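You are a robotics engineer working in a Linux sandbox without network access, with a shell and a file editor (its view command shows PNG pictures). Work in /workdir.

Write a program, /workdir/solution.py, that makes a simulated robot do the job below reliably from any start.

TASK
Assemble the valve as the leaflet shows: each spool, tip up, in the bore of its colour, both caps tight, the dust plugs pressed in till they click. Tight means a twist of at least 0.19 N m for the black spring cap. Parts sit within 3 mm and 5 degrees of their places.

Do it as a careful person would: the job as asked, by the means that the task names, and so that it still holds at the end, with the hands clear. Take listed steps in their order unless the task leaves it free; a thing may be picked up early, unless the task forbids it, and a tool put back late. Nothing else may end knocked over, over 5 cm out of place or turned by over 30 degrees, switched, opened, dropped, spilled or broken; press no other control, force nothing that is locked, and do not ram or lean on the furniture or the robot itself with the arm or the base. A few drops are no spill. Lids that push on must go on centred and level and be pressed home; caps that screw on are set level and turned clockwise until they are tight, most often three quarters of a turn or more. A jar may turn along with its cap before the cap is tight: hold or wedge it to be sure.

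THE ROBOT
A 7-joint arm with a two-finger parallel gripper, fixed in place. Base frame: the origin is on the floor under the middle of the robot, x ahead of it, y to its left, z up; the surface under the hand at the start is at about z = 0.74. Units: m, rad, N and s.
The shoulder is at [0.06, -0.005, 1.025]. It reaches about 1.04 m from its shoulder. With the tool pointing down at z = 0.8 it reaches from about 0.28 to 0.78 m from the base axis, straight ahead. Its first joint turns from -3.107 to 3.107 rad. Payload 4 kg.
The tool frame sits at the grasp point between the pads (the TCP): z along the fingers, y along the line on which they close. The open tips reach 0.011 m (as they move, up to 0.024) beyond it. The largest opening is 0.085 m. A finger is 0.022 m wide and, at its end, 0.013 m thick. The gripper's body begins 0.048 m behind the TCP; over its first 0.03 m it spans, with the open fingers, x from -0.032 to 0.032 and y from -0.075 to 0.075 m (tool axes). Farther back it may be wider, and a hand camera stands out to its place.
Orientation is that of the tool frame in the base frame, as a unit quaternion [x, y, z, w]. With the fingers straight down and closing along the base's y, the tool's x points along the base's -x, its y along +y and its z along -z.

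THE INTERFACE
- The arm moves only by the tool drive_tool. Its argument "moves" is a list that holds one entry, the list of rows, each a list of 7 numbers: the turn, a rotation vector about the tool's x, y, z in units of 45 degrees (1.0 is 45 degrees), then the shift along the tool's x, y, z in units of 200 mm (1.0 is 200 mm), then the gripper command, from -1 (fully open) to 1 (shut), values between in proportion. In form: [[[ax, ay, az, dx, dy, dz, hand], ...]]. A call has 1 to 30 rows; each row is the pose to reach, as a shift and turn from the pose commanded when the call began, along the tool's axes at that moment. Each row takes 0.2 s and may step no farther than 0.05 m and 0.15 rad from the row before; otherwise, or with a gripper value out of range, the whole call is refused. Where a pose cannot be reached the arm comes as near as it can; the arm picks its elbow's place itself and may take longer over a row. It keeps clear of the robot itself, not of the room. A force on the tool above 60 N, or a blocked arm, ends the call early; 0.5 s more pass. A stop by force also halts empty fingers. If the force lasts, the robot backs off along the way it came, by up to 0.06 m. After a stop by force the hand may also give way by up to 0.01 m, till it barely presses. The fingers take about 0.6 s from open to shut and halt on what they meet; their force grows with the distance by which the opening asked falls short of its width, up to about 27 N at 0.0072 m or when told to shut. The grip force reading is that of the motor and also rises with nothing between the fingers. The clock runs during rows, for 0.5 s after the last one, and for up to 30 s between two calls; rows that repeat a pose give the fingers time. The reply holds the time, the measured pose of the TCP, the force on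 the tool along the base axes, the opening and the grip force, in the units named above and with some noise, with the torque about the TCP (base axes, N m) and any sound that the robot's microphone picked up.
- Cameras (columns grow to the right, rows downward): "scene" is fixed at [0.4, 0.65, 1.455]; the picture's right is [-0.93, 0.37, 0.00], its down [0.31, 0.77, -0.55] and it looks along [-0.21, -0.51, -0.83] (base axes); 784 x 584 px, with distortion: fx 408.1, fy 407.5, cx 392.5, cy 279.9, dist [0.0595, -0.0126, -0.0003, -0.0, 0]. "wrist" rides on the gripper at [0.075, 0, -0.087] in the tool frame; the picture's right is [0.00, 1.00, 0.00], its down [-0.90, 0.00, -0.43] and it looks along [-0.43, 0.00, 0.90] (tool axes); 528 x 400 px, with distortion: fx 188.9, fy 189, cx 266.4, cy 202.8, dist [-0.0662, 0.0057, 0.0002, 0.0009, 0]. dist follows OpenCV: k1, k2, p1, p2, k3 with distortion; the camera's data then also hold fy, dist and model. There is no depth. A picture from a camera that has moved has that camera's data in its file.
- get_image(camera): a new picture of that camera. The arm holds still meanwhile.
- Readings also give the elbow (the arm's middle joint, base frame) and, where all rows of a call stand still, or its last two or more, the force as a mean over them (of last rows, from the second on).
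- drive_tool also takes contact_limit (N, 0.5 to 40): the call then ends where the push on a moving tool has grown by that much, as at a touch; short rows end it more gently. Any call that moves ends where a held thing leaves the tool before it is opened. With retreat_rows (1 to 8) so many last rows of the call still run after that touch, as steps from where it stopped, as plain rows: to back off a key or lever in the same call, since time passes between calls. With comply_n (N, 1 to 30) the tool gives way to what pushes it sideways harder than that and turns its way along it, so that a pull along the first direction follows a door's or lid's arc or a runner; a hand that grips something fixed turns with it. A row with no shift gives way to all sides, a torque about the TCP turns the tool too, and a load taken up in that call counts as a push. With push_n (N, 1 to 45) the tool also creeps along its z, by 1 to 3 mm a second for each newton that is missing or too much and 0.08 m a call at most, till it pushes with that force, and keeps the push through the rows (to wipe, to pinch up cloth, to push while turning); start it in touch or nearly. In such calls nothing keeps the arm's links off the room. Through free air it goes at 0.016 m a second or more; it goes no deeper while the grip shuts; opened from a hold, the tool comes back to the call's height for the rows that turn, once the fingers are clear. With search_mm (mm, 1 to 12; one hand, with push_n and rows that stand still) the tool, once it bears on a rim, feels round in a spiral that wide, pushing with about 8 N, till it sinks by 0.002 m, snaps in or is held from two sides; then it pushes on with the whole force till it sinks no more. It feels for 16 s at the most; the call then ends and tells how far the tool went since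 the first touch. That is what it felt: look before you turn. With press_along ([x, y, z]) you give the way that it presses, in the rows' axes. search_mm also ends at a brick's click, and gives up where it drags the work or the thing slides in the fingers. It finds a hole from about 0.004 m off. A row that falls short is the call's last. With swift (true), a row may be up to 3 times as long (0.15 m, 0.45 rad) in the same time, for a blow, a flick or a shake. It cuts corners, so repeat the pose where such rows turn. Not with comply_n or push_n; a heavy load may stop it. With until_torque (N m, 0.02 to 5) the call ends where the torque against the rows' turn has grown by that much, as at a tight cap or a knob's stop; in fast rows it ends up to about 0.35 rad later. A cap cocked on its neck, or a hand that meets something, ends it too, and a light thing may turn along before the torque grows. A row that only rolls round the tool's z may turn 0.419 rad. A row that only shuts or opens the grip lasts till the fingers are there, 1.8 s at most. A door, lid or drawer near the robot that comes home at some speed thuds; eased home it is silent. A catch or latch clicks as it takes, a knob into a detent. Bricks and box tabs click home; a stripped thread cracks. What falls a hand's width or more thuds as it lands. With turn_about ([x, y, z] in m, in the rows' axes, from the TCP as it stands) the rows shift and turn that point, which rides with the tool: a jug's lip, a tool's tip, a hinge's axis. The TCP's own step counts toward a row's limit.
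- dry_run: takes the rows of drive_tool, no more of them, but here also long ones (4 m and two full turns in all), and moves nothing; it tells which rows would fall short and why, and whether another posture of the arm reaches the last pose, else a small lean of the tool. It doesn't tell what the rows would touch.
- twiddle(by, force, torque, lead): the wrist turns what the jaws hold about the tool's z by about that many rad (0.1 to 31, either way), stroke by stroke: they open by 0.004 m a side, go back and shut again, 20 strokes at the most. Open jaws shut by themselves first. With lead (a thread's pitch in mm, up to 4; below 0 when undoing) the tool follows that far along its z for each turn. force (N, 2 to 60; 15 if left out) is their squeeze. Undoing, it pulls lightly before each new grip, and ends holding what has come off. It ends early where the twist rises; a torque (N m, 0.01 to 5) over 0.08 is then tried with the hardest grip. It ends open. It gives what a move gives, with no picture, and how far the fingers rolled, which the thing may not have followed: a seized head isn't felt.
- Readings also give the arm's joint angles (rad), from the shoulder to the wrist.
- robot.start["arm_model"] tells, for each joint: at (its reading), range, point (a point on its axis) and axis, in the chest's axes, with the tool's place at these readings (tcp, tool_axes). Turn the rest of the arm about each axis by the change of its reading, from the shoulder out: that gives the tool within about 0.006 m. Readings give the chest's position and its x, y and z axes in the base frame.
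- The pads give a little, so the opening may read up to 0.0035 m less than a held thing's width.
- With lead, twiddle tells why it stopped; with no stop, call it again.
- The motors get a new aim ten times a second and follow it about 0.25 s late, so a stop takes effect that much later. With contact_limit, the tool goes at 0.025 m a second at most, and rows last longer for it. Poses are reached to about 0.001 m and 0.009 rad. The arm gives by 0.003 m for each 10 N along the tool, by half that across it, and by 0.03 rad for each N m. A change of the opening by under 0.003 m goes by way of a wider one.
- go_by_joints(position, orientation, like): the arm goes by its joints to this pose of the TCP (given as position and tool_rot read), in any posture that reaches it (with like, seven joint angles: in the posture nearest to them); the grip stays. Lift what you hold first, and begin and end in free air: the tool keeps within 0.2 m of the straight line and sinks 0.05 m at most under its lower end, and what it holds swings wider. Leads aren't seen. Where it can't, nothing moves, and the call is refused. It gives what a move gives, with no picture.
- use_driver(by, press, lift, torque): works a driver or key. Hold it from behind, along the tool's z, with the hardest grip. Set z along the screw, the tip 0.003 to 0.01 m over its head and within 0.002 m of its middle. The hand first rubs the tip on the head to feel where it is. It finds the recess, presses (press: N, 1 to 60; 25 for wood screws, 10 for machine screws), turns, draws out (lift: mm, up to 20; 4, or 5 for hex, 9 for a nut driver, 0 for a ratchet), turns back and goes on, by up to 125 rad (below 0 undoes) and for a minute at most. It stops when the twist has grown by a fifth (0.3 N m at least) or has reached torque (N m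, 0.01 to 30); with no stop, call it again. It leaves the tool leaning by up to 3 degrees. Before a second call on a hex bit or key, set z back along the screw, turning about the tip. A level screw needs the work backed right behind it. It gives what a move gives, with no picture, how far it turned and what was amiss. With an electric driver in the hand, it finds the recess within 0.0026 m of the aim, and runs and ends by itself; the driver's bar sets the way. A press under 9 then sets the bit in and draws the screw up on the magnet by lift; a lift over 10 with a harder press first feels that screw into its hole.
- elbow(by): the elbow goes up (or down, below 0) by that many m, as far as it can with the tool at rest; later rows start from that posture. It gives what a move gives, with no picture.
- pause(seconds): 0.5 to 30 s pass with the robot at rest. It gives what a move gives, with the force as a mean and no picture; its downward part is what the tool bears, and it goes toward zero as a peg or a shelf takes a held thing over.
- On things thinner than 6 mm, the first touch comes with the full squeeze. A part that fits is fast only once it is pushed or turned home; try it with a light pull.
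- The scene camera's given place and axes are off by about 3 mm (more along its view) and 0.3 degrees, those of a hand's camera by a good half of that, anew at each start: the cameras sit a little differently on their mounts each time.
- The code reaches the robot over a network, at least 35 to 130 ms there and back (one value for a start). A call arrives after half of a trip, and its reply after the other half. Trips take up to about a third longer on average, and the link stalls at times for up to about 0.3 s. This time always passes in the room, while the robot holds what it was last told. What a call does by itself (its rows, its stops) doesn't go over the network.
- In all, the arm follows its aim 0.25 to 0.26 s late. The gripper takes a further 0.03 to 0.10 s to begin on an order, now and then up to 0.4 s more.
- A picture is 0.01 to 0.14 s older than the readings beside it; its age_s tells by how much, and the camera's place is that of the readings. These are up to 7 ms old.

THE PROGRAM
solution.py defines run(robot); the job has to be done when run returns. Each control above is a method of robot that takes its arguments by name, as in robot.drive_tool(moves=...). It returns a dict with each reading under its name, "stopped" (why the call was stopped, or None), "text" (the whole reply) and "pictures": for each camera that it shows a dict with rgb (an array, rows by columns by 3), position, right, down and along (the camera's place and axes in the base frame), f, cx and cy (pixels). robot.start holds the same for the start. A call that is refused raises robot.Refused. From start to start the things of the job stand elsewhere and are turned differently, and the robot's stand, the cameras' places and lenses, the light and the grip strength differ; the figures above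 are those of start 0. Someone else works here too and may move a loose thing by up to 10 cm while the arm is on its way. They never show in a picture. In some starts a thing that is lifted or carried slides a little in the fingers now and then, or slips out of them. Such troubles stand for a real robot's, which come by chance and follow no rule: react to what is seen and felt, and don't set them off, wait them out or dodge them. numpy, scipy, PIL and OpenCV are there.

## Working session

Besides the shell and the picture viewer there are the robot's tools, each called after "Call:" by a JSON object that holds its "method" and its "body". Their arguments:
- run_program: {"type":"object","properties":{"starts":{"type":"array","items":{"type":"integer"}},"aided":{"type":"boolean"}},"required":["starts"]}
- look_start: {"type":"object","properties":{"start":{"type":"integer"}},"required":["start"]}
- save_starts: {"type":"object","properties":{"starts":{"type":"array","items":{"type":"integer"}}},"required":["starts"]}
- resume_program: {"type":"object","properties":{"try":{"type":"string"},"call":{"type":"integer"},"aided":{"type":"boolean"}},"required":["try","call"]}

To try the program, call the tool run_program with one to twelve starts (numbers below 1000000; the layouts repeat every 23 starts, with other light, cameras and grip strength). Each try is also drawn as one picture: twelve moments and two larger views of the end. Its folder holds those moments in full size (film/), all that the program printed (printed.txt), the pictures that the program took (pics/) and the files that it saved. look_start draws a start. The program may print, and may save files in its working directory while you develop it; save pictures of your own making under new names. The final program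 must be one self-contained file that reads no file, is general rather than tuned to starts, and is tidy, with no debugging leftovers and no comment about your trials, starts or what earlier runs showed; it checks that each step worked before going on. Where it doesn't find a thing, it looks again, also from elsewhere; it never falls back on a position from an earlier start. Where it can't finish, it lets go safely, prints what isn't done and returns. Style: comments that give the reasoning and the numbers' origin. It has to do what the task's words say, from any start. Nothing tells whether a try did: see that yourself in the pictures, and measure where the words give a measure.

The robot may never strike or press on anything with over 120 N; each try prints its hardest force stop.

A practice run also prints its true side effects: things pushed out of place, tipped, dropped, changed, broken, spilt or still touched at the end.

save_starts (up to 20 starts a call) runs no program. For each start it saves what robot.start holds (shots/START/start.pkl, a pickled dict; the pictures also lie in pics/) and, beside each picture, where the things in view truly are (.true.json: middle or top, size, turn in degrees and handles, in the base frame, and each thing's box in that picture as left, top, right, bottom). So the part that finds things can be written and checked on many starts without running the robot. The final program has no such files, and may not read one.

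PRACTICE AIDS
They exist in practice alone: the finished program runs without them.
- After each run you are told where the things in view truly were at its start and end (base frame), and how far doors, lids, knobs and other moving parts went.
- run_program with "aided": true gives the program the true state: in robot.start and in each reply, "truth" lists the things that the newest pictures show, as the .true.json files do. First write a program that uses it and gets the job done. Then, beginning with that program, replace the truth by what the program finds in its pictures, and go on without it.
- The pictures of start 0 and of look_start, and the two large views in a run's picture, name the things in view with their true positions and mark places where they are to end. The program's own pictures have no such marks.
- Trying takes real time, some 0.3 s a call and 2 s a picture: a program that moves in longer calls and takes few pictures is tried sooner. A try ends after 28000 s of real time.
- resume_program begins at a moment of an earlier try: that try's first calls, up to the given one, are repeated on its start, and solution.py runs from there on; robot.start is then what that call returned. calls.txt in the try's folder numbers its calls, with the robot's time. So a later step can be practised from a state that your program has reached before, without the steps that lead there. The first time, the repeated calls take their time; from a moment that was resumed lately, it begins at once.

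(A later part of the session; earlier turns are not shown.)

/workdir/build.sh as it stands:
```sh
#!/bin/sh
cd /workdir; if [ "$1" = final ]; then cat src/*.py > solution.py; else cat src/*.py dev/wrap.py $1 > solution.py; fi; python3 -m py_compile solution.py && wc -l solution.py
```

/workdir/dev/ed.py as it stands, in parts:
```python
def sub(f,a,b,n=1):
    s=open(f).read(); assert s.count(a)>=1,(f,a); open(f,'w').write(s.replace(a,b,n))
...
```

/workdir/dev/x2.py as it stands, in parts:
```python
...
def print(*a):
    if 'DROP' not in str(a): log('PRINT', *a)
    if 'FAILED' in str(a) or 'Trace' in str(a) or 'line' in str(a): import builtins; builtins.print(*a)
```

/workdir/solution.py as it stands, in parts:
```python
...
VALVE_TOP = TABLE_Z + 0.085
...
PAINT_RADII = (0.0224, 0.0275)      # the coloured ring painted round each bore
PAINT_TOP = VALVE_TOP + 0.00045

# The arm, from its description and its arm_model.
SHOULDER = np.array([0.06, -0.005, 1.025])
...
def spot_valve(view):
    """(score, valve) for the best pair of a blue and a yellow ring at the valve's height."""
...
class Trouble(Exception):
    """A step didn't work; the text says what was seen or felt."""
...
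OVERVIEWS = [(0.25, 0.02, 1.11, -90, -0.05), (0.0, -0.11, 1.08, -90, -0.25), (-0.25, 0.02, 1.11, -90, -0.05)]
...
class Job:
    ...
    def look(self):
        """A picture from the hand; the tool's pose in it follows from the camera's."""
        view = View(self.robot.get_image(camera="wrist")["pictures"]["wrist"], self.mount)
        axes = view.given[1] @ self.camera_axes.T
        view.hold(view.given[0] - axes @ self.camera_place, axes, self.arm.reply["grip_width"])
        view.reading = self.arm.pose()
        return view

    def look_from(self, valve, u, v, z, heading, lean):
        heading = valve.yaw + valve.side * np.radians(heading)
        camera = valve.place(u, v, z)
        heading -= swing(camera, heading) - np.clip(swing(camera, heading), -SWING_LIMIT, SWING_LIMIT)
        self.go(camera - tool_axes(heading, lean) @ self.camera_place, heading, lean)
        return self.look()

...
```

```bash
cd /workdir && sed -n 830,1200p solution.py
```

```text
# ---------------------------------------------------------------------------- the arm

SIDE_GIVE = 0.00015                 # m for each N across the tool, from the robot's description


class Trouble(Exception):
    """A step didn't work; the text says what was seen or felt."""


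class Lost(Trouble):
    """A part doesn't show from any side."""


class Arm:
    """Turns goals in the base frame into rows, and keeps track of the commanded pose."""

    def __init__(self, robot):
        self.robot = robot
        self.reply = robot.start
        self.offset = np.zeros(3)   # by which the readings differ from the camera's places
        self.aim, self.aim_axes = self.pose()
        self.opening = FULL_OPENING
        self.gripped = None         # the width of what the fingers hold
        self.heard = ""

    def pose(self):
        return (np.array(self.reply["position"], float) - self.offset,
                Rotation.from_quat(self.reply["tool_rot"]).as_matrix())

    def force(self):
        return np.array(self.reply.get("mean force", self.reply["wrist_force"]), float)

    def take_over(self, reply):
        """Go on from where a call left the tool that didn't end on its aim."""
        self.reply = reply
        self.aim, self.aim_axes = self.pose()

    def drive(self, poses, **options):
        """Run through poses (point, axes), one row each.  True if the tool got to the last."""
        command = float(np.clip(1 - 2 * self.opening / FULL_OPENING, -1, 1))
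        for first in range(0, len(poses), 30):
            batch = poses[first:first + 30]
            rows = [[*(turn_between(self.aim_axes, axes) / (np.pi / 4)).tolist(),
                     *(self.aim_axes.T @ (point - self.aim) / 0.2).tolist(), command]
                    for point, axes in batch]
            self.reply = self.robot.drive_tool(moves=[rows], **options)
            self.heard += str(self.reply.get("heard", ""))
            stop, point, goal = self.reply["stopped"] or "", self.pose()[0], batch[-1][0]
            # The arm strays by up to 4 mm; more than that means the aim is no longer known.
            arrived = not stop and np.linalg.norm(point - goal) < 0.012
            if "row's line" in stop:
                way = unit(goal - self.aim + 1e-9)
                self.aim = self.aim + way * ((point - self.aim) @ way)
            elif arrived:
                self.aim, self.aim_axes = batch[-1]
                if np.linalg.norm(point - goal) > 0.004:
                    self.aim = point
            else:
                self.take_over(self.reply)
            if self.gripped and ("left the tool" in stop or self.reply["grip_width"] < self.gripped / 2):
                self.gripped = None
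                raise Trouble("it slipped out of the fingers")
            if not arrived:
                return False
        return True

    def line(self, point, axes=None, step=0.03, rest=0, **options):
        """Go straight to a pose in rows of `step`, then stand still for `rest` rows."""
        axes = self.aim_axes if axes is None else axes
        shift, spin = point - self.aim, turn_between(self.aim_axes, axes)
        count = int(np.ceil(max(np.linalg.norm(shift) / step, np.linalg.norm(spin) / 0.12, 0.5)))
        poses = [(self.aim + shift * t, self.aim_axes @ turn(spin * t))
                 for t in np.arange(1, count + 1) / count]
        return self.drive(poses + poses[-1:] * rest, **options)

    def plumb(self, point, step=0.01, rest=0, **options):
        """Go up or down to a place, keeping over it as far as the arm's length allows."""
        count = int(np.ceil(abs(point[2] - self.aim[2]) / step + 1e-6))
        poses = [(within_reach(at_height(point, z), self.aim_axes), self.aim_axes)
                 for z in np.linspace(self.aim[2], point[2], count + 1)[1:]]
        return self.drive(poses + poses[-1:] * rest, **options)

    def route(self, point, heading, lean, height):
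        """Poses that rise to `height`, cross over and come down on a pose.

        The heading is blended as the last joint's angle, so that joint never meets its end.  The
        hand crosses nearly upright, since a strong lean high up can fold the wrist to its limit.
        Start and end are eased, which spares a held part and lets the arm settle sooner.
        """
        start_heading, start_lean = heading_and_lean(self.aim_axes)
        joint = self.reply["joint angles"][6]
        up, down = ([[*place, spin, tilt], [*place[:2], max(place[2], CLEAR_TCP), spin, tilt],
                     [*place[:2], max(place[2], height), spin, np.clip(tilt, -0.4, 0.4)]]
                    for place, spin, tilt in (
                        (self.aim, joint + wrap(swing(self.aim, start_heading) - joint), start_lean),
                        (point, swing(point, heading), lean)))
        corners = np.array(up + down[::-1])
        # Rows may be 0.05 m and 0.15 rad long; the bearing's own change takes up the rest.
        rows = np.max(np.abs(np.diff(corners, axis=0)) / [0.026, 0.026, 0.026, 0.11, 0.07], axis=1)
        marks = np.concatenate([[0], np.cumsum(np.ceil(rows - 0.05).clip(1e-6))])
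        times = np.unique(np.concatenate([np.arange(1, marks[-1]), [0.3, marks[-1] - 0.3]]).clip(0))
        poses, last = [], (self.aim, self.aim_axes)
        for t in [*times, marks[-1]]:
            *place, spin, tilt = [np.interp(t, marks, column) for column in corners.T]
            axes = tool_axes(bearing(place) + SWING_MIDDLE + spin, tilt)
            place = within_reach(np.array(place), axes)
            shift, twist = place - last[0], turn_between(last[1], axes)
            count = int(max(np.linalg.norm(shift) / 0.048, np.linalg.norm(twist) / 0.145)) + 1
            poses += [(last[0] + shift * k / count, last[1] @ turn(twist * k / count))
                      for k in range(1, count + 1)]
            last = (place, axes)
        return poses

    def travel(self, point, heading, lean, height):
        """Go to a pose by way of `height`, and let the arm settle.  True if it got there.

        All poses are planned for a raised elbow.  It wanders aside over many moves, so it is put
        back when the hand is empty and high, and whenever a pose isn't reached.
        """
        for again in (False, True):
            aside = (self.reply["elbow"] - SHOULDER) @ unit(np.cross(UP, wrist_at(*self.pose())))
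            if again or abs(aside) > 0.08 and not self.gripped and self.aim[2] > CLEAR_HEIGHT:
                self.reply = self.robot.elbow(by=0.3)
            poses = self.route(point, heading, lean, height)
            if self.drive(poses + poses[-1:] * 3):
                return True
            if self.reply["stopped"] and "out of reach" not in self.reply["stopped"]:
                break
        return False

    def set_opening(self, opening):
        """Open or shut the fingers on the spot; the call lasts till they are there."""
        self.opening, self.gripped = opening, None
        self.drive([(self.aim, self.aim_axes)])
        return self.reply["grip_width"]

    def centre(self, point, lever=np.zeros(3), axes=None, tolerance=0.0006, tries=3):
        """Bring a point that rides on the tool, `lever` from the TCP, to `point`.

        The joints stick and slip by up to a millimetre.  The readings show what is left, and it
        is put down to the aim, so that the next moves keep the correction.
        """
        axes = self.aim_axes if axes is None else axes
        goal = point - axes @ lever
        self.line(goal, axes, step=0.006, rest=1)
        for _ in range(tries):
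            tcp, axes = self.pose()
            miss = point - tcp - axes @ lever
            if np.hypot(*miss[:2]) < tolerance and abs(miss[2]) < 0.001:
                break
            self.aim = self.aim - 0.8 * miss
            self.line(goal, rest=1)

    def feel_down(self, force):
        """Let the arm feel round for a hole under the held part and push the part in."""
        self.drive([(self.aim, self.aim_axes)] * 5, push_n=force, search_mm=3,
                   press_along=(self.aim_axes.T @ -UP).tolist())
        self.aim = self.pose()[0]

    def ease(self):
        """Give way to what pushes the hand aside."""
        self.line(self.aim, rest=3)
        self.line(self.aim + SIDE_GIVE * at_height(self.force(), 0.0), rest=1)


# ---------------------------------------------------------------------------- grips

# How the pads take each kind: its width there; the heights over its foot at which the tips may
# end, the best first; and how far from its foot it is taken when it lies.  The heights leave room
# for the seat: a spool sinks 74 mm into its bore, and a plug's tips stay over its flange.  A lying
# part is taken so that its foot, not a pad, meets the table when it is stood up.
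Hold = namedtuple("Hold", "width heights station")
HOLDS = {**{kind: Hold(0.022, [0.077], 0.062) for kind in SPOOLS.values()},
         RING: Hold(0.031, [0.002, 0.0045], 0.018), SPRING: Hold(0.029, [0.005, 0.017], 0.021),
         CAP: Hold(0.044, [0.026, 0.036], 0.034), PLUG: Hold(0.016, [0.012, 0.016], 0.024)}
PAD_HALF_WIDTH = 0.011
LEANS = np.radians([0, -2.5, 2.5, -7, 7, -14, 14, -21, 21, -28, 28, -35, 35])
# A part is turned by a quarter when it is taken leaning one way and set down leaning the other.
TURNING_LEANS = np.radians([-50, -45, -41, 41, 45, 50])
MOST_LEAN = np.radians(56)
SWINGS = np.linspace(-SWING_LIMIT, SWING_LIMIT, 37)

Grip = namedtuple("Grip", "point heading lean opening room")


@lru_cache(maxsize=None)
def hand_skin(opening):
    """Points on the hand's boxes, 4 mm apart on the pads and 10 mm or more elsewhere."""
    points = []
    for index, box in enumerate(hand_boxes(opening)):
        counts = np.ceil(2 * box.half / (0.004 if index < 2 else 0.010)).clip(1, 10).astype(int) + 1
        grid = np.stack(np.meshgrid(*(np.linspace(-1, 1, n) for n in counts)), axis=-1).reshape(-1, 3)
        points.append(box.centre + grid[np.abs(grid).max(axis=1) == 1] * box.half)
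    return np.concatenate(points)


def room_for_hand(point, axes, opening, obstacles):
    """The least distance from the hand to anything.

    Everything here is widest at its foot, so the way straight down to a pose has no less room.
    """
    skin = hand_skin(round(opening, 3))
    points = point + skin @ axes.T
    room = points[skin[:, 2] < -0.02, 2].min() - TABLE_Z
    for box in obstacles:
        if box_distance(box, point) < 0.3:
            room = min(room, box_distance(box, points).min())
    return room


def reachable(point, axes):
    """Whether the arm, elbow up, gets to a pose and up from it with every joint well inside its range."""
    if np.linalg.norm(wrist_at(point + 0.05 * UP, axes)) > WRIST_REACH + 0.002:
        return False
    for z in (point[2], max(point[2], CLEAR_TCP)):
        wrist = wrist_at(within_reach(at_height(point, z), axes), axes)
        if np.hypot(*wrist[:2]) < WRIST_NEAREST:
            return False
        span, hinge = np.linalg.norm(wrist), unit(np.cross(UP, wrist))
        droop = np.arccos((span ** 2 + FOREARM ** 2 - UPPER_ARM ** 2) / (2 * span * FOREARM))
        forearm = turn(droop * hinge) @ wrist / span
        bend, pivot = np.arccos(forearm @ axes[:, 2]), unit(np.cross(forearm, axes[:, 2]) + 1e-9)
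        # A nearly straight wrist spins its joints; 2.04 rad is its limit; the last joint needs a margin.
        if not (0.3 < bend < 1.9 and pivot @ hinge > -0.2 and -pivot @ axes[:, 1] > np.cos(np.radians(150))):
            return False
    return True


def roomiest(choices, obstacles, failed):
    """Of (cost, point, heading, lean, opening), the cheapest once want of room is priced in.

    A pose like one that has `failed` costs more, and after two such failures isn't tried again.
    """
    best, least = None, np.inf
    for cost, point, heading, lean, opening in sorted(choices, key=lambda choice: choice[0]):
        if cost >= least:
            break
        axes = tool_axes(heading, lean)
        failures = sum(apart(grip.point, point) < 0.03 and abs(np.sin(heading - grip.heading)) < 0.4
                       for grip in failed)
        # The hand is steadier with the arm not fully stretched.
        stretch = np.linalg.norm(wrist_at(point + 0.05 * UP, axes)) - WRIST_REACH
        cost += 50 * max(stretch + 0.012, 0) + 0.5 * failures
        if cost < least and failures < 2 and abs(swing(point, heading)) < SWING_LIMIT + 0.3 \
                and reachable(point, axes):
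            room = room_for_hand(point, axes, opening, obstacles)
            # Room counts up to 8 mm, and far more below the 2.5 mm that the arm may stray.
            cost += 150 * max(0.008 - room, 0) + 1500 * max(0.0025 - room, 0)
            if cost < least:
                best, least = Grip(point, heading, lean, opening, room), cost
    return best


def upright_lean(axis):
    """The lean of the hand at which a part stands upright whose axis is given in the tool's frame."""
    return np.arctan2(-axis[0], -axis[2])


def setting_down(axis):
    """The hand's lean that sets a held part down best, and the quarter turns it then lacks."""
    options = [(abs(quarters), wrap(upright_lean(axis) - quarters * np.pi / 2)) for quarters in (0, 1, -1, 2)]
    return next((lean, quarters) for quarters, lean in options if abs(lean) < MOST_LEAN)


def plan_grip(part, obstacles, failed):
    """How to take a part: fingers down if it stands and there is room and reach, else leaning."""
    width, heights, station = HOLDS[part.kind]
    leans, headings = LEANS, bearing(part.foot) + SWING_MIDDLE + SWINGS
    tips = [part.at(height) for height in heights]
    if not part.upright():
        leans, width = np.append(LEANS, TURNING_LEANS), 2 * part.kind.radius
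        tips = [part.at(min(0.016, part.kind.height - 0.002))]
    if part.lying():
        # The tips go 13 mm under its axis, or nearly down to what it lies on.  By an end it can
        # only be moved into the open, not stood up.
        headings = np.arctan2(part.axis[1], part.axis[0]) + np.array([0, np.pi])
        tips = [at_height(axis, max(axis[2] - min(0.013, part.kind.radius - 0.002), part.bottom() + 0.001))
                for axis in map(part.at, (station, 0.1 * part.kind.height, 0.9 * part.kind.height))]
    choices = []
    for lean, heading, (rank, tip), offset, gap in product(
            leans, headings, enumerate(tips), (0, -0.005, 0.005), (0.008, 0.003)):
        axes = tool_axes(heading, lean)
        later, quarters = setting_down(part.axis @ axes)
        if lean and offset or part.lying() and rank and not quarters:
            continue
        # A part is best turned upright by equal leans at taking and at setting down.
        cost = (4 * abs(lean) if part.upright() else 2 * max(abs(lean), abs(later)) + 4 * quarters) \
            + 0.15 * abs(swing(tip, heading)) + 0.8 * rank + 0.5 * (gap < 0.005) + 0.9 * bool(offset)
        # A leaning pad meets the part near its lower corner, so that it still covers some height.
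        offset += 0.75 * PAD_HALF_WIDTH * np.sin(2 * lean)
        rise = (PAD_HALF_WIDTH - abs(offset)) * abs(np.sin(lean))
        point = tip + rise * UP - axes @ [offset, 0, tip_reach(width)]
        choices.append((cost, point, heading, lean, min(width + 2 * gap, FULL_OPENING)))
    return roomiest(choices, obstacles, failed)


def plan_placing(held, foot, obstacles, failed):
    """How to hold the hand so that a held part, known in the tool's frame, stands at `foot`."""
    lean, choices = upright_lean(held.axis), []
    for spin in SWINGS:
        heading = bearing(foot) + SWING_MIDDLE + spin
        choices.append((0.15 * abs(spin), foot - tool_axes(heading, lean) @ held.foot, heading, lean,
                        HOLDS[held.kind].width + 0.010))
    return roomiest(choices, obstacles, failed)


def plan_parking(held, bench, near, failed):
    """How to set a held part down on free table, as upright as its grip allows."""
    lean, quarters = setting_down(held.axis)
    spots, clearances = bench.free_spots()
    choices = []
    for spot, clearance in zip(spots, clearances):
        # 0.5 m from the shoulder the hand can lean both ways; 0.1 m of clearance lets it.
        cost = 2 * apart(spot, near) + 6 * abs(apart(spot, SHOULDER) - 0.5) + 40 * max(0.1 - clearance, 0)
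        for spin in SWINGS[::2]:
            heading = bearing(spot) + SWING_MIDDLE + spin
            axes = tool_axes(heading, lean)
            part = held.carried(np.zeros(3), axes)
            point = at_height(spot - part.middle, TABLE_Z - part.bottom())
            # What is still to be turned must lie so that the hand can lean over its top end.
            later = tool_axes(heading, -np.pi / 4 * np.sign(part.axis[:2] @ [np.cos(heading), np.sin(heading)]))
            if quarters == 0 or reachable(point, later):
                choices.append((cost + 0.15 * abs(spin), point, heading, lean,
                                min(2 * held.kind.radius + 0.012, FULL_OPENING)))
    return roomiest(choices, bench.obstacles(), failed)


def plan_sweep(part, bench):
    """Where to set the shut fingers, and how to move them, to push a part toward free table in easy reach."""
    obstacles, spots = bench.obstacles(part), bench.free_spots()[0]
    skin = part.foot + np.concatenate([part.kind.radius * CIRCLE[::4] + height * UP for height in
                                       np.linspace(0, part.kind.height, 6)]) @ part.axes.T
    lengths = np.arange(0.0, 0.17, 0.02)
    best, least = None, np.inf
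    for way in CIRCLE[::2]:
        rooms = [min(box_distance(box, skin + length * way).min() for box in obstacles) for length in lengths]
        free = lengths[np.minimum.accumulate(rooms) > min(rooms[0], 0) - 0.002]
        costs = [min(apart(spot, end) for spot in spots) + max(apart(end, SHOULDER) - 0.62, 0) + 0.2 * length
                 for length in free for end in [part.middle + length * way]]
        # The shut tips are 13 mm thick from their middle, and come down 6 mm behind the part.
        back = next(back for back in np.arange(0.02, 0.1, 0.002)
                    if box_distance(part.box(), part.middle - back * way) > 0.019)
        # Pushing off the part's middle turns it, but may be all that a wall leaves room for.
        for aside, lean, quarter in product((0, -0.012, 0.012), (0, -0.25, 0.25, -0.5, 0.5), range(4)):
            extra = 0.02 * abs(lean) + 4 * abs(aside)
            if min(costs[1:], default=np.inf) + extra >= least:
                continue
            heading = np.arctan2(way[1], way[0]) + quarter * np.pi / 2
            axes = tool_axes(heading, lean)
            point = at_height(part.middle - back * way + aside * np.cross(UP, way),
                              part.bottom() + 0.003 + PAD_HALF_WIDTH * abs(lean)) - tip_reach(0.0) * axes[:, 2]
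            for length, cost in zip(free, costs):
                place = point + (length + 0.006 * (length > 0)) * way
                if abs(swing(place, heading)) > SWING_LIMIT or not reachable(place, axes) or \
                        room_for_hand(place, axes, 0.0, obstacles + [part.box()] * int(length == 0)) < 0.002:
                    break
                if length and cost + extra < least:
                    best, least = (point, heading, lean, place), cost + extra
    return best


# ---------------------------------------------------------------------------- the job

# Places of the hand camera in the valve's frame (u, v, z), its heading against u and its lean.
# The high ones show the table; the low ones, turned a quarter apart, calibrate the camera; the
# last ones look behind the valve and toward the table's ends for a thing that is missing.
OVERVIEWS = [(0.25, 0.02, 1.11, -90, -0.05), (0.0, -0.11, 1.08, -90, -0.25), (-0.25, 0.02, 1.11, -90, -0.05)]
CLOSE_VIEWS = [(-0.07, -0.05, 0.99, 15, 0), (-0.02, 0.0, 0.97, -55, 0),
               (0.02, 0.07, 0.99, -125, 0), (0.06, -0.05, 0.98, -195, 0)]
```

```bash
cd /workdir && sed -n 1200,1590p solution.py
```

```text
               (0.02, 0.07, 0.99, -125, 0), (0.06, -0.05, 0.98, -195, 0)]
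SIDE_VIEWS = [(-0.15, -0.03, 0.99, 0, 0.35), (0.15, -0.03, 0.99, -180, 0.35)]
MORE_VIEWS = [[(-0.10, 0.12, 1.08, -90, -0.3), (0.10, 0.12, 1.08, -90, -0.3)],
              [(0.38, -0.05, 1.06, -45, 0), (0.25, -0.15, 1.04, -135, -0.2)],
              [(-0.25, -0.15, 1.04, -45, -0.2), (-0.38, -0.05, 1.06, -135, 0)]]

CAP_PITCH, CAP_ROLL = 2.0, 6 * np.pi        # mm and rad: a cap sinks by 6 mm in three turns
CAP_TORQUE = 0.3                            # the 0.19 N m asked for, and a margin for rubbing and noise

# The leaflet's steps in its order.
STEPS = [(SPOOLS[colour], bore, f"the {colour} bore") for colour, bore in BORES.items()] \
    + [(kind, bore, f"the {colour} bore") for kind in (RING, SPRING, CAP) for colour, bore in BORES.items()] \
    + [(PLUG, port, f"port {number}") for number, port in enumerate(PORTS, 1)]


class Job:
    def __init__(self, robot):
        self.robot, self.arm = robot, Arm(robot)
        self.mount = np.zeros(6)
        self.bench = None
        self.held = None            # the part in the fingers, in the tool's frame
        self.failed = []            # poses of the hand that didn't work
        origin, axes = View(robot.start["pictures"]["wrist"]).given
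        tcp, tool = self.arm.pose()
        self.camera_place, self.camera_axes = (origin - tcp) @ tool, tool.T @ axes

    # ---- looking

    def look(self):
        """A picture from the hand; the tool's pose in it follows from the camera's."""
        view = View(self.robot.get_image(camera="wrist")["pictures"]["wrist"], self.mount)
        axes = view.given[1] @ self.camera_axes.T
        view.hold(view.given[0] - axes @ self.camera_place, axes, self.arm.reply["grip_width"])
        view.reading = self.arm.pose()
        return view

    def look_from(self, valve, u, v, z, heading, lean):
        heading = valve.yaw + valve.side * np.radians(heading)
        camera = valve.place(u, v, z)
        heading -= swing(camera, heading) - np.clip(swing(camera, heading), -SWING_LIMIT, SWING_LIMIT)
        self.go(camera - tool_axes(heading, lean) @ self.camera_place, heading, lean)
        return self.look()

    def find_valve(self):
        """The valve by its painted rings: in the start's pictures, else in a sweep over the table."""
        score, valve = max((spot_valve(View(picture)) for picture in self.robot.start["pictures"].values()),
                           key=lambda found: found[0])
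        for direction in np.radians([45, 10, -25, -60, 80]):
            if score > 0.06:
                return valve
            place = at_height(SHOULDER, 1.08) + 0.5 * np.array([np.cos(direction), np.sin(direction), 0])
            self.go(place, direction + SWING_MIDDLE, -0.4)
            score, valve = spot_valve(self.look())
        raise Trouble("the valve is nowhere in sight")

    def match_readings(self, views):
        """The readings and the camera's places differ by a level shift; turning the hand shows it."""
        terms = np.concatenate([np.hstack([view.reading[1], -np.eye(3)[:, :2]]) for view in views])
        gaps = np.concatenate([view.given[0] - view.reading[0] for view in views])
        solution = np.linalg.lstsq(terms, gaps, rcond=None)[0]
        self.camera_place, self.arm.offset = solution[:3], at_height(solution[3:], 0.0)
        self.camera_axes = Rotation.from_matrix(
            [view.reading[1].T @ view.given[1] for view in views]).mean().as_matrix()

    def survey(self):
        """Find the valve, calibrate the hand camera on it, and chart the table."""
        self.arm.set_opening(FULL_OPENING)
        valve = self.find_valve()
        views = [self.look_from(valve, *OVERVIEWS[0])]
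        views += [self.look_from(valve, *place) for place in OVERVIEWS[1:]]
        valve = spot_valve(views[1])[1] or valve
        views += [self.look_from(valve, *place) for place in CLOSE_VIEWS]
        self.match_readings(views)
        # The mount is good to 2 mm and 0.2 degrees.  The ports tell which way round the valve is.
        spread = [0.002] * 3 + [0.003] * 3 + [0.01, 0.01, 0.05]
        valve, mount, _ = max((fit_valve(views[3:], Valve(valve.middle, valve.yaw, side), self.mount, spread)
                               for side in (1, -1)), key=lambda fit: fit[2])
        valve, self.mount, match = fit_valve(views, valve, mount, spread)
        if match < 0.7:
            raise Trouble("the valve's rings and ports don't show clearly")
        self.bench = Bench(valve)
        self.bench.chart(views)
        self.bench.search(views)

    def seek(self, kind):
        """Look over the whole table, from more and more places, till none of the kind is missing."""
        self.arm.opening = FULL_OPENING
        views = []
        for places in [OVERVIEWS] + MORE_VIEWS:
            views += [self.look_from(self.bench.valve, *place) for place in places]
            self.bench.update(views)
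            if self.bench.missing(kind) <= 0:
                return

    # ---- taking and setting down

    def go(self, point, heading, lean):
        """Travel to a pose, high enough for the hand and what hangs from it to pass over everything."""
        hang = 0.025
        if self.held:
            ends = self.held.foot, self.held.at(self.held.kind.height)
            turning = abs(lean - heading_and_lean(self.arm.aim_axes)[1]) > 0.2
            hang = max(hang, *np.linalg.norm(ends, axis=1)) + turning * self.held.kind.radius
        height = self.bench.clear_height(self.arm.aim, point) if self.bench else CLEAR_HEIGHT
        if not self.arm.travel(point, heading, lean, height + hang):
            self.failed.append(Grip(point, heading, lean, self.arm.opening, 0.0))
            raise Trouble(f"the arm didn't get to its place ({self.arm.reply['stopped'] or 'it fell short'})")

    def choose(self, kind):
        """The part to take next and its grip, if any: one of that kind, or what hems such a one in."""
        bench = self.bench
        if bench.missing(kind) > 0:
            self.seek(kind)
        parts = sorted((part for part in bench.loose if part.kind is kind),
                       key=lambda part: (not part.upright(), apart(part.foot, bench.valve.middle)))
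        # One that has fallen onto the valve is in the others' way.
        parts = [part for part in parts if bench.ground(part.middle) > VALVE_TOP - 0.01] or parts
        neighbours = [other for part in parts for other in bench.loose
                      if other.kind.round and other.kind is not kind
                      and box_distance(other.box(), part.middle) < part.kind.radius + 0.04]
        for part in parts + sorted(neighbours, key=lambda other: -other.bottom()):
            covered = any(other.kind.round and other.bottom() > part.bottom() + 0.004
                          and apart(other.middle, part.middle) < other.kind.radius + part.kind.radius
                          for other in bench.loose)
            grip = None if covered else plan_grip(part, bench.obstacles(part), self.failed)
            if grip and grip.room > 0:
                return part, grip
        if not parts:
            raise Lost("it is nowhere in sight")
        return parts[0], None

    def sweep(self, part):
        """Push a part that has no room round it out into the open, slowly, so that it doesn't roll on."""
        arm, plan = self.arm, plan_sweep(part, self.bench)
        if not plan:
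            raise Trouble("there is no room for the fingers round it")
        start, heading, lean, end = plan
        arm.opening = 0.0
        self.go(at_height(start, max(CLEAR_HEIGHT, start[2] + 0.05)), heading, lean)
        arm.centre(arm.aim, tolerance=0.001, tries=1)
        if arm.plumb(start, contact_limit=6):
            arm.line(end, step=0.004, rest=3, contact_limit=8)
            arm.line(arm.aim + 0.004 * unit(start - end))
        self.rise()
        self.bench.loose.remove(part)

    def take(self, part, grip):
        """Grip a loose part and lift it.  False if it isn't as planned for, seen from nearer."""
        arm, bench = self.arm, self.bench
        arm.opening = grip.opening
        point, heading = grip.point, grip.heading
        self.go(at_height(point, max(CLEAR_HEIGHT, point[2] + 0.05)), heading, grip.lean)
        for height in (0.045, 0.0):
            view = self.look()
            before, part = part, bench.examine(view, part)
            bench.update([view], but=part)
            if not part or apart(part.middle, before.middle) > 0.005 or part.axis @ before.axis < 0.98:
                return False
            spin = np.arcsin(np.cross(before.axis, part.axis)[2]) if part.lying() else 0.0
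            point, heading = part.middle + turn(spin * UP) @ (point - before.middle), heading + spin
            axes = tool_axes(heading, grip.lean)
            if room_for_hand(point, axes, grip.opening, bench.obstacles(part)) < min(grip.room, 0.002) - 0.002:
                return False
            arm.centre(within_reach(at_height(point, arm.aim[2]), axes), axes=axes, tolerance=0.001, tries=1)
            if not (arm.plumb(point + max(height, 0.012) * UP, rest=3 * (height > 0), contact_limit=6)
                    and (height or arm.line(point, step=0.004, contact_limit=6))):
                self.failed.append(grip)
                raise Trouble("the hand touched something on its way down")
        arm.centre(point, tolerance=0.0008, tries=2)
        width, usual = arm.set_opening(0.0), HOLDS[part.kind].width
        if abs(width - usual + 0.001) > (0.003 if part.upright() else 0.007):
            arm.set_opening(grip.opening)
            self.failed.append(grip)
            raise Trouble(f"the fingers shut to {width * 1000:.0f} mm, not {usual * 1000:.0f}")
        bench.loose.remove(part)
        # Shutting centres the part between the pads, and squares a lying one to them.
        held = part.relative_to(*arm.pose())
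        square = turn(np.cross(held.axis, unit(held.axis * [1, 0, 1])))
        self.held, arm.gripped = Part(part.kind, held.foot * [1, 0, 1], square @ held.axes), width
        if not arm.plumb(arm.aim + 0.03 * UP, step=0.006, contact_limit=15):
            self.failed.append(grip)
            self.let_go(grip.opening)
            raise Trouble("it doesn't come up with a light pull")
        return True

    def fetch(self, kind):
        """Get a part of the kind into the fingers, upright and held firmly enough to be fitted."""
        for _ in range(8):
            part, grip = self.choose(kind)
            if not grip:
                self.sweep(part)
            elif self.take(part, grip):
                # A leaning pad covers too little of a ring to keep it level on the spool.
                if part.kind is kind and not part.aslant() and not (kind is RING and abs(grip.lean) > 0.17):
                    return
                self.park()
        raise Trouble("it couldn't be taken upright")

    def follow_slide(self):
        """See how far the held part has slid down between the pads."""
        view = self.look()
        part = self.held.carried(view.tcp, view.tool)
        stays = fit_part([view], part, [0.0004, 0.0004, 0, 0, 0, 0])
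        slid = max((fit_part([view], part.raised(-slide), [0.0004, 0.0004, 0.003, 0, 0, 0])
                    for slide in np.arange(0, 0.024, 0.004)), key=lambda fit: fit.match)
        if slid.match > max(stays.match + 0.1, 0.45):
            self.held = part.raised(slid.foot[2] - part.foot[2]).relative_to(view.tcp, view.tool)

    def held_now(self):
        return self.held.carried(*self.arm.pose())

    def lower(self, z, step, force):
        """Lower the held part till its lowest point is at z.  False if it meets something first."""
        return self.arm.line(self.arm.aim + (z - self.held_now().bottom()) * UP, step=step, contact_limit=force)

    def let_go(self, opening):
        """Open the fingers and rise clear; returns the part as it stood in them."""
        part, self.held = self.held_now(), None
        self.arm.set_opening(opening)
        self.rise()
        return part

    def rise(self):
        """Take the open fingers straight up from round a part."""
        arm = self.arm
        arm.plumb(arm.aim + 0.03 * UP, step=0.008)
        arm.plumb(at_height(arm.aim, max(CLEAR_TCP, arm.aim[2] + 0.005)), step=0.025, rest=2)

    def park(self):
        """Set the held part down on free table, upright if its grip allows."""
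        grip = plan_parking(self.held, self.bench, self.arm.aim, self.failed)
        if not grip:
            raise Trouble("there is no free place to set it down")
        self.go(grip.point + 0.04 * UP, grip.heading, grip.lean)
        self.follow_slide()
        if self.lower(TABLE_Z + 0.008, 0.005, 4):
            self.lower(TABLE_Z - 0.004, 0.001, 2.5)
        part = self.let_go(grip.opening)
        self.bench.loose.append(part.resting_on(TABLE_Z))

    # ---- fitting

    def is_home(self, within):
        """Whether the held part is down on its seat; if it seems short, it may have slid.

        A plug is home when it has clicked.
        """
        if self.held.kind is PLUG:
            return "snap" in self.arm.heard
        home = SEATS[self.held.kind].home
        if self.held_now().foot[2] > home + 0.002:
            self.arm.ease()
            self.follow_slide()
        return self.held_now().foot[2] <= home + within

    def fit(self, place):
        """Feed the held part into its place, let it go, and see that it is there."""
        arm, bench, kind = self.arm, self.bench, self.held.kind
        rim, home, push = SEATS[kind]
        seat = bench.valve.place(*place, home)
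        grip = plan_placing(self.held, seat, bench.obstacles(), self.failed)
        if not grip or grip.room < 0:
            raise Trouble("the hand, holding it so, has no room at the valve")
        for _ in range(3):
            self.go(grip.point + (rim - home + 0.025) * UP, grip.heading, grip.lean)
            self.follow_slide()
            arm.centre(at_height(seat, rim + 0.003), self.held.foot)
            arm.heard = ""
            # Slowly past the rim and onto the seat, since a stop takes effect a quarter second late.
            if self.lower(rim - 0.003, 0.0015, 3) and self.lower(home + 0.003, 0.004, push):
                self.lower(home - 0.004, 0.001, push if kind is PLUG else 3)
            if self.is_home(0.002):
                break
            # Once pushed firmly, a part that seems a little short has slid; the picture will tell.
            arm.feel_down(max(push + 5, 10))
            if self.is_home(0.006):
                break
            arm.plumb(arm.aim + (rim + 0.025 - self.held_now().foot[2]) * UP, step=0.006, rest=2)
        else:
            raise Trouble("it stops short of its seat")
        self.let_go(grip.opening)
        self.inspect(Part(kind, seat))

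    def inspect(self, part):
        """See that a part sits at its place: from where the hand is and, in doubt, from two sides."""
        bench = self.bench
        blockers = [other.box() for other in bench.fitted]
        for places in (None, SIDE_VIEWS):
            views = [self.look_from(bench.valve, *place) for place in places] if places else [self.look()]
            fits = [fit_part(views, part.raised(lift), [0.0007, 0.0007, 0.003, 0, 0, 0], blockers)
                    for lift in (0, 0.006, 0.012)]
            seen = max(fits, key=lambda fit: fit.match + 0.1 * (fit is fits[0]))
            if seen.match > (0.35 if places else 0.5) and seen.foot[2] < part.foot[2] + 0.0025:
                bench.fitted.append(part)
                return
        raise Trouble("it isn't seen at its seat")

    def screw(self, angle, **options):
        """Turn the cap between the fingers by an angle, or till it stops.  Gives the roll and the stop."""
        sense, rolled, stop = np.sign(angle), 0.0, ""
        for _ in range(4):          # a call makes six strokes, some two turns
            self.arm.take_over(self.robot.twiddle(by=sense * min(abs(angle) - rolled, CAP_ROLL + 4), force=25,
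                                                  lead=sense * CAP_PITCH, **options))
            rolled, stop = rolled + abs(self.arm.reply["fingers rolled"]), self.arm.reply["stopped"] or ""
            if stop or rolled > abs(angle) - 0.5:
                break
        return rolled, stop

    def tighten(self):
        """Screw down the cap that rests on its thread, with the hand upright on the bore's axis."""
        arm, bench = self.arm, self.bench
        cap = bench.fitted.pop()
        bench.loose.append(cap)     # till it is tight
        point = cap.at(HOLDS[CAP].heights[0] + tip_reach(HOLDS[CAP].width))
        opening = arm.opening = HOLDS[CAP].width + 0.012
        self.go(at_height(point, CLEAR_TCP), bearing(point) + SWING_MIDDLE, 0.0)
        arm.centre(at_height(point, arm.aim[2]), tolerance=0.001, tries=1)
        if not arm.plumb(point, contact_limit=6):
            raise Trouble("the hand touched it on the way down")
        arm.centre(point, tolerance=0.0005)
        rolled, stop = self.screw(2.5 * CAP_ROLL, torque=CAP_TORQUE)
        tight = "torque asked for" in stop
        # One that binds a turn early or never is cocked on its neck: it comes off to be set anew.
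        screwed = tight and rolled > CAP_ROLL - 2 * np.pi
        if not screwed:
            self.screw(-min(rolled, CAP_ROLL) - np.pi)
        arm.set_opening(opening)
        self.rise()
        if not screwed:
            raise Trouble(f"it {'bound' if tight else 'was still loose'} after {rolled / (2 * np.pi):.1f} turns")
        bench.loose.remove(cap)
        bench.fitted.append(cap)

    # ---- the whole

    def regroup(self, kind):
        """After a trouble: empty the hand, raise it, and see where everything is now."""
        if self.held and self.arm.gripped:
            self.park()
            return
        self.held = None
        self.rise()
        self.seek(kind)

    def step(self, kind, place):
        for attempt in range(8):
            try:
                if attempt:
                    self.regroup(kind)
                self.fetch(kind)
                self.fit(place)
                if kind is CAP:
                    self.tighten()
                return
            except (Trouble, self.robot.Refused) as trouble:
                print(f"{kind.name}: {trouble}")
                if isinstance(trouble, Lost) and attempt > 1:
                    break
        raise Trouble(f"the {kind.name} couldn't be fitted")

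    def withdraw(self):
        """Leave with the hand empty and well clear.  A held part is first lowered till it rests."""
        arm = self.arm
        if self.held and arm.gripped:
            with suppress(Trouble):
                self.park()
        if self.held and arm.gripped:
            with suppress(Trouble):
                self.lower(TABLE_Z - 0.004, 0.003, 3)
            arm.set_opening(min(2 * self.held.kind.radius + 0.012, FULL_OPENING))
        self.rise()
        arm.plumb(at_height(arm.aim, max(arm.aim[2], CLEAR_TCP + 0.08)), step=0.025, rest=2)

    def run(self):
        steps = list(STEPS)
        try:
            self.survey()
            while steps:
                self.step(*steps[0][:2])
                steps.pop(0)
            print("The valve is assembled.")
        except (Trouble, self.robot.Refused) as trouble:
            print(f"Stopped: {trouble}.  Not done:", ", ".join(f"{kind.name} at {name}" for kind, _, name in steps))
        self.withdraw()


def run(robot):
    Job(robot).run()
```

```bash
cd /workdir && cat dev/ed.py && cat > /tmp/e.py <<'EOF'
exec(open('/workdir/dev/ed.py').read())
sub(J, '''            score, valve = spot_valve(self.look())
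        raise Trouble("the valve is nowhere in sight")
''', '''            score, valve = spot_valve(self.look())
        if score <= PAINT_CONTRAST:
            raise Trouble("the valve is nowhere in sight")
        return valve
''')
sub(J, '''            if score > 0.06:
                return valve
''', '''            if score > PAINT_CONTRAST:
                break
''')
sub(J, '''        views = [self.look_from(valve, *OVERVIEWS[0])]
        views += [self.look_from(valve, *place) for place in OVERVIEWS[1:]]
''', '''        views = [self.look_from(valve, *place) for place in OVERVIEWS]
''')
sub(H, '''PAINT_TOP = VALVE_TOP + 0.00045
''', '''PAINT_TOP = VALVE_TOP + 0.00045
PAINT_CONTRAST = 0.06               # the least by which both rings stand out, as spot_valve scores it
''')
EOF
python3 /tmp/e.py && ./build.sh final && python3 -m pyflakes solution.py; awk 'length>120{print FILENAME": "FNR": "length}' solution.py
python3 - <<'EOF'
import ast,re,collections
src=open('/workdir/solution.py').read()
t=ast.parse(src)
names=[]
for n in ast.walk(t):
    if isinstance(n,(ast.FunctionDef,ast.ClassDef)): names.append(n.name)
    if isinstance(n,ast.Name) and isinstance(n.ctx,ast.Store): names.append(n.id)
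    if isinstance(n,ast.Attribute) and isinstance(n.ctx,ast.Store): names.append(n.attr)
    if isinstance(n,ast.alias): names.append(n.asname or n.name)
for x in sorted(set(names)):
    if len(re.findall(r'\b'+re.escape(x)+r'\b',src))<2: print('once',x)
EOF
grep -n -i -E "trial|start [0-9]|debug|earlier run|truth|open\(" solution.py; cat dev/x2.py; cat build.sh
```

```text
def sub(f,a,b,n=1):
    s=open(f).read(); assert s.count(a)>=1,(f,a); open(f,'w').write(s.replace(a,b,n))
def cut(f,a,b,new):
    s=open(f).read(); i=s.index(a); j=s.index(b,i) if b else len(s); open(f,'w').write(s[:i]+new+s[j:])
H,V,F,VA,B,A,P,J,W=['src/10_head.py','src/20_view.py','src/30_fit.py','src/40_valve.py','src/45_bench.py','src/50_arm.py','src/60_plan.py','src/70_job.py','dev/wrap.py']
1589 solution.py

# ---- practice: let parts fall on the way to the valve
import random
_rng = random.Random()
_X = {'armed': False, 'done': set(), 'undo': 0}
_fit0 = Job.fit
def _fitx(self, place):
    if not _X['done']: _rng.seed(int(abs(self.bench.valve.middle[0]) * 1e7) + 1)
    key = (self.held.kind.name, place)
    _X['armed'] = key not in _X['done'] and _rng.random() < DROP.get(self.held.kind.colour, 0); _X['done'].add(key)
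    return _fit0(self, place)
Job.fit = _fitx
DROP = {'blue': .5, 'yellow': .5, 'orange': .25, 'green': .35, 'black': .5, 'red': .3}
_drive0 = Arm.drive
def _drivex(self, poses, **k):
    if not _X['armed']: return _drive0(self, poses, **k)
    _X['armed'] = False
    poses = poses[:30]; n = _rng.randrange(max(1, len(poses) - 5))
    cmd = [1.0] * n + [1 - 2 * (self.gripped + .012) / FULL_OPENING] * 4
    rows = [[*(turn_between(self.aim_axes, a) / (np.pi / 4)).tolist(), *(self.aim_axes.T @ (p - self.aim) / 0.2).tolist(), c] for (p, a), c in zip(poses, cmd)]
    self.take_over(self.robot.drive_tool(moves=[rows])); self.gripped = None
    log('DROP', n, len(poses), self.aim * 1e3)
    raise Trouble('DROP')
Arm.drive = _drivex
_step0 = Job.step
def _stepx(self, kind, place):
    try: _step0(self, kind, place)
    except Trouble as e:
        print('FAILED', e); log('FAILED', kind.name)
        self.withdraw(); self.held = None
        if kind is not PLUG and kind is not CAP: raise
        self.bench.fitted.append(Part(kind, self.bench.valve.place(*place, SEATS[kind].home)))
Job.step = _stepx
def print(*a):
    if 'DROP' not in str(a): log('PRINT', *a)
    if 'FAILED' in str(a) or 'Trace' in str(a) or 'line' in str(a): import builtins; builtins.print(*a)
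#!/bin/sh
cd /workdir; if [ "$1" = final ]; then cat src/*.py > solution.py; else cat src/*.py dev/wrap.py $1 > solution.py; fi; python3 -m py_compile solution.py && wc -l solution.py
python3.13: No module named pyflakes
```

```bash
cd /workdir; ls; ls runs | tail -5
```

```text
__pycache__
build.sh
dev
pics
runs
shots
solution.py
src
start0
view
020_start10
020_start11
020_start13
020_start14
020_start22
```

```bash
cd /workdir && ./build.sh dev/x2.py
```

```text
1723 solution.py
```

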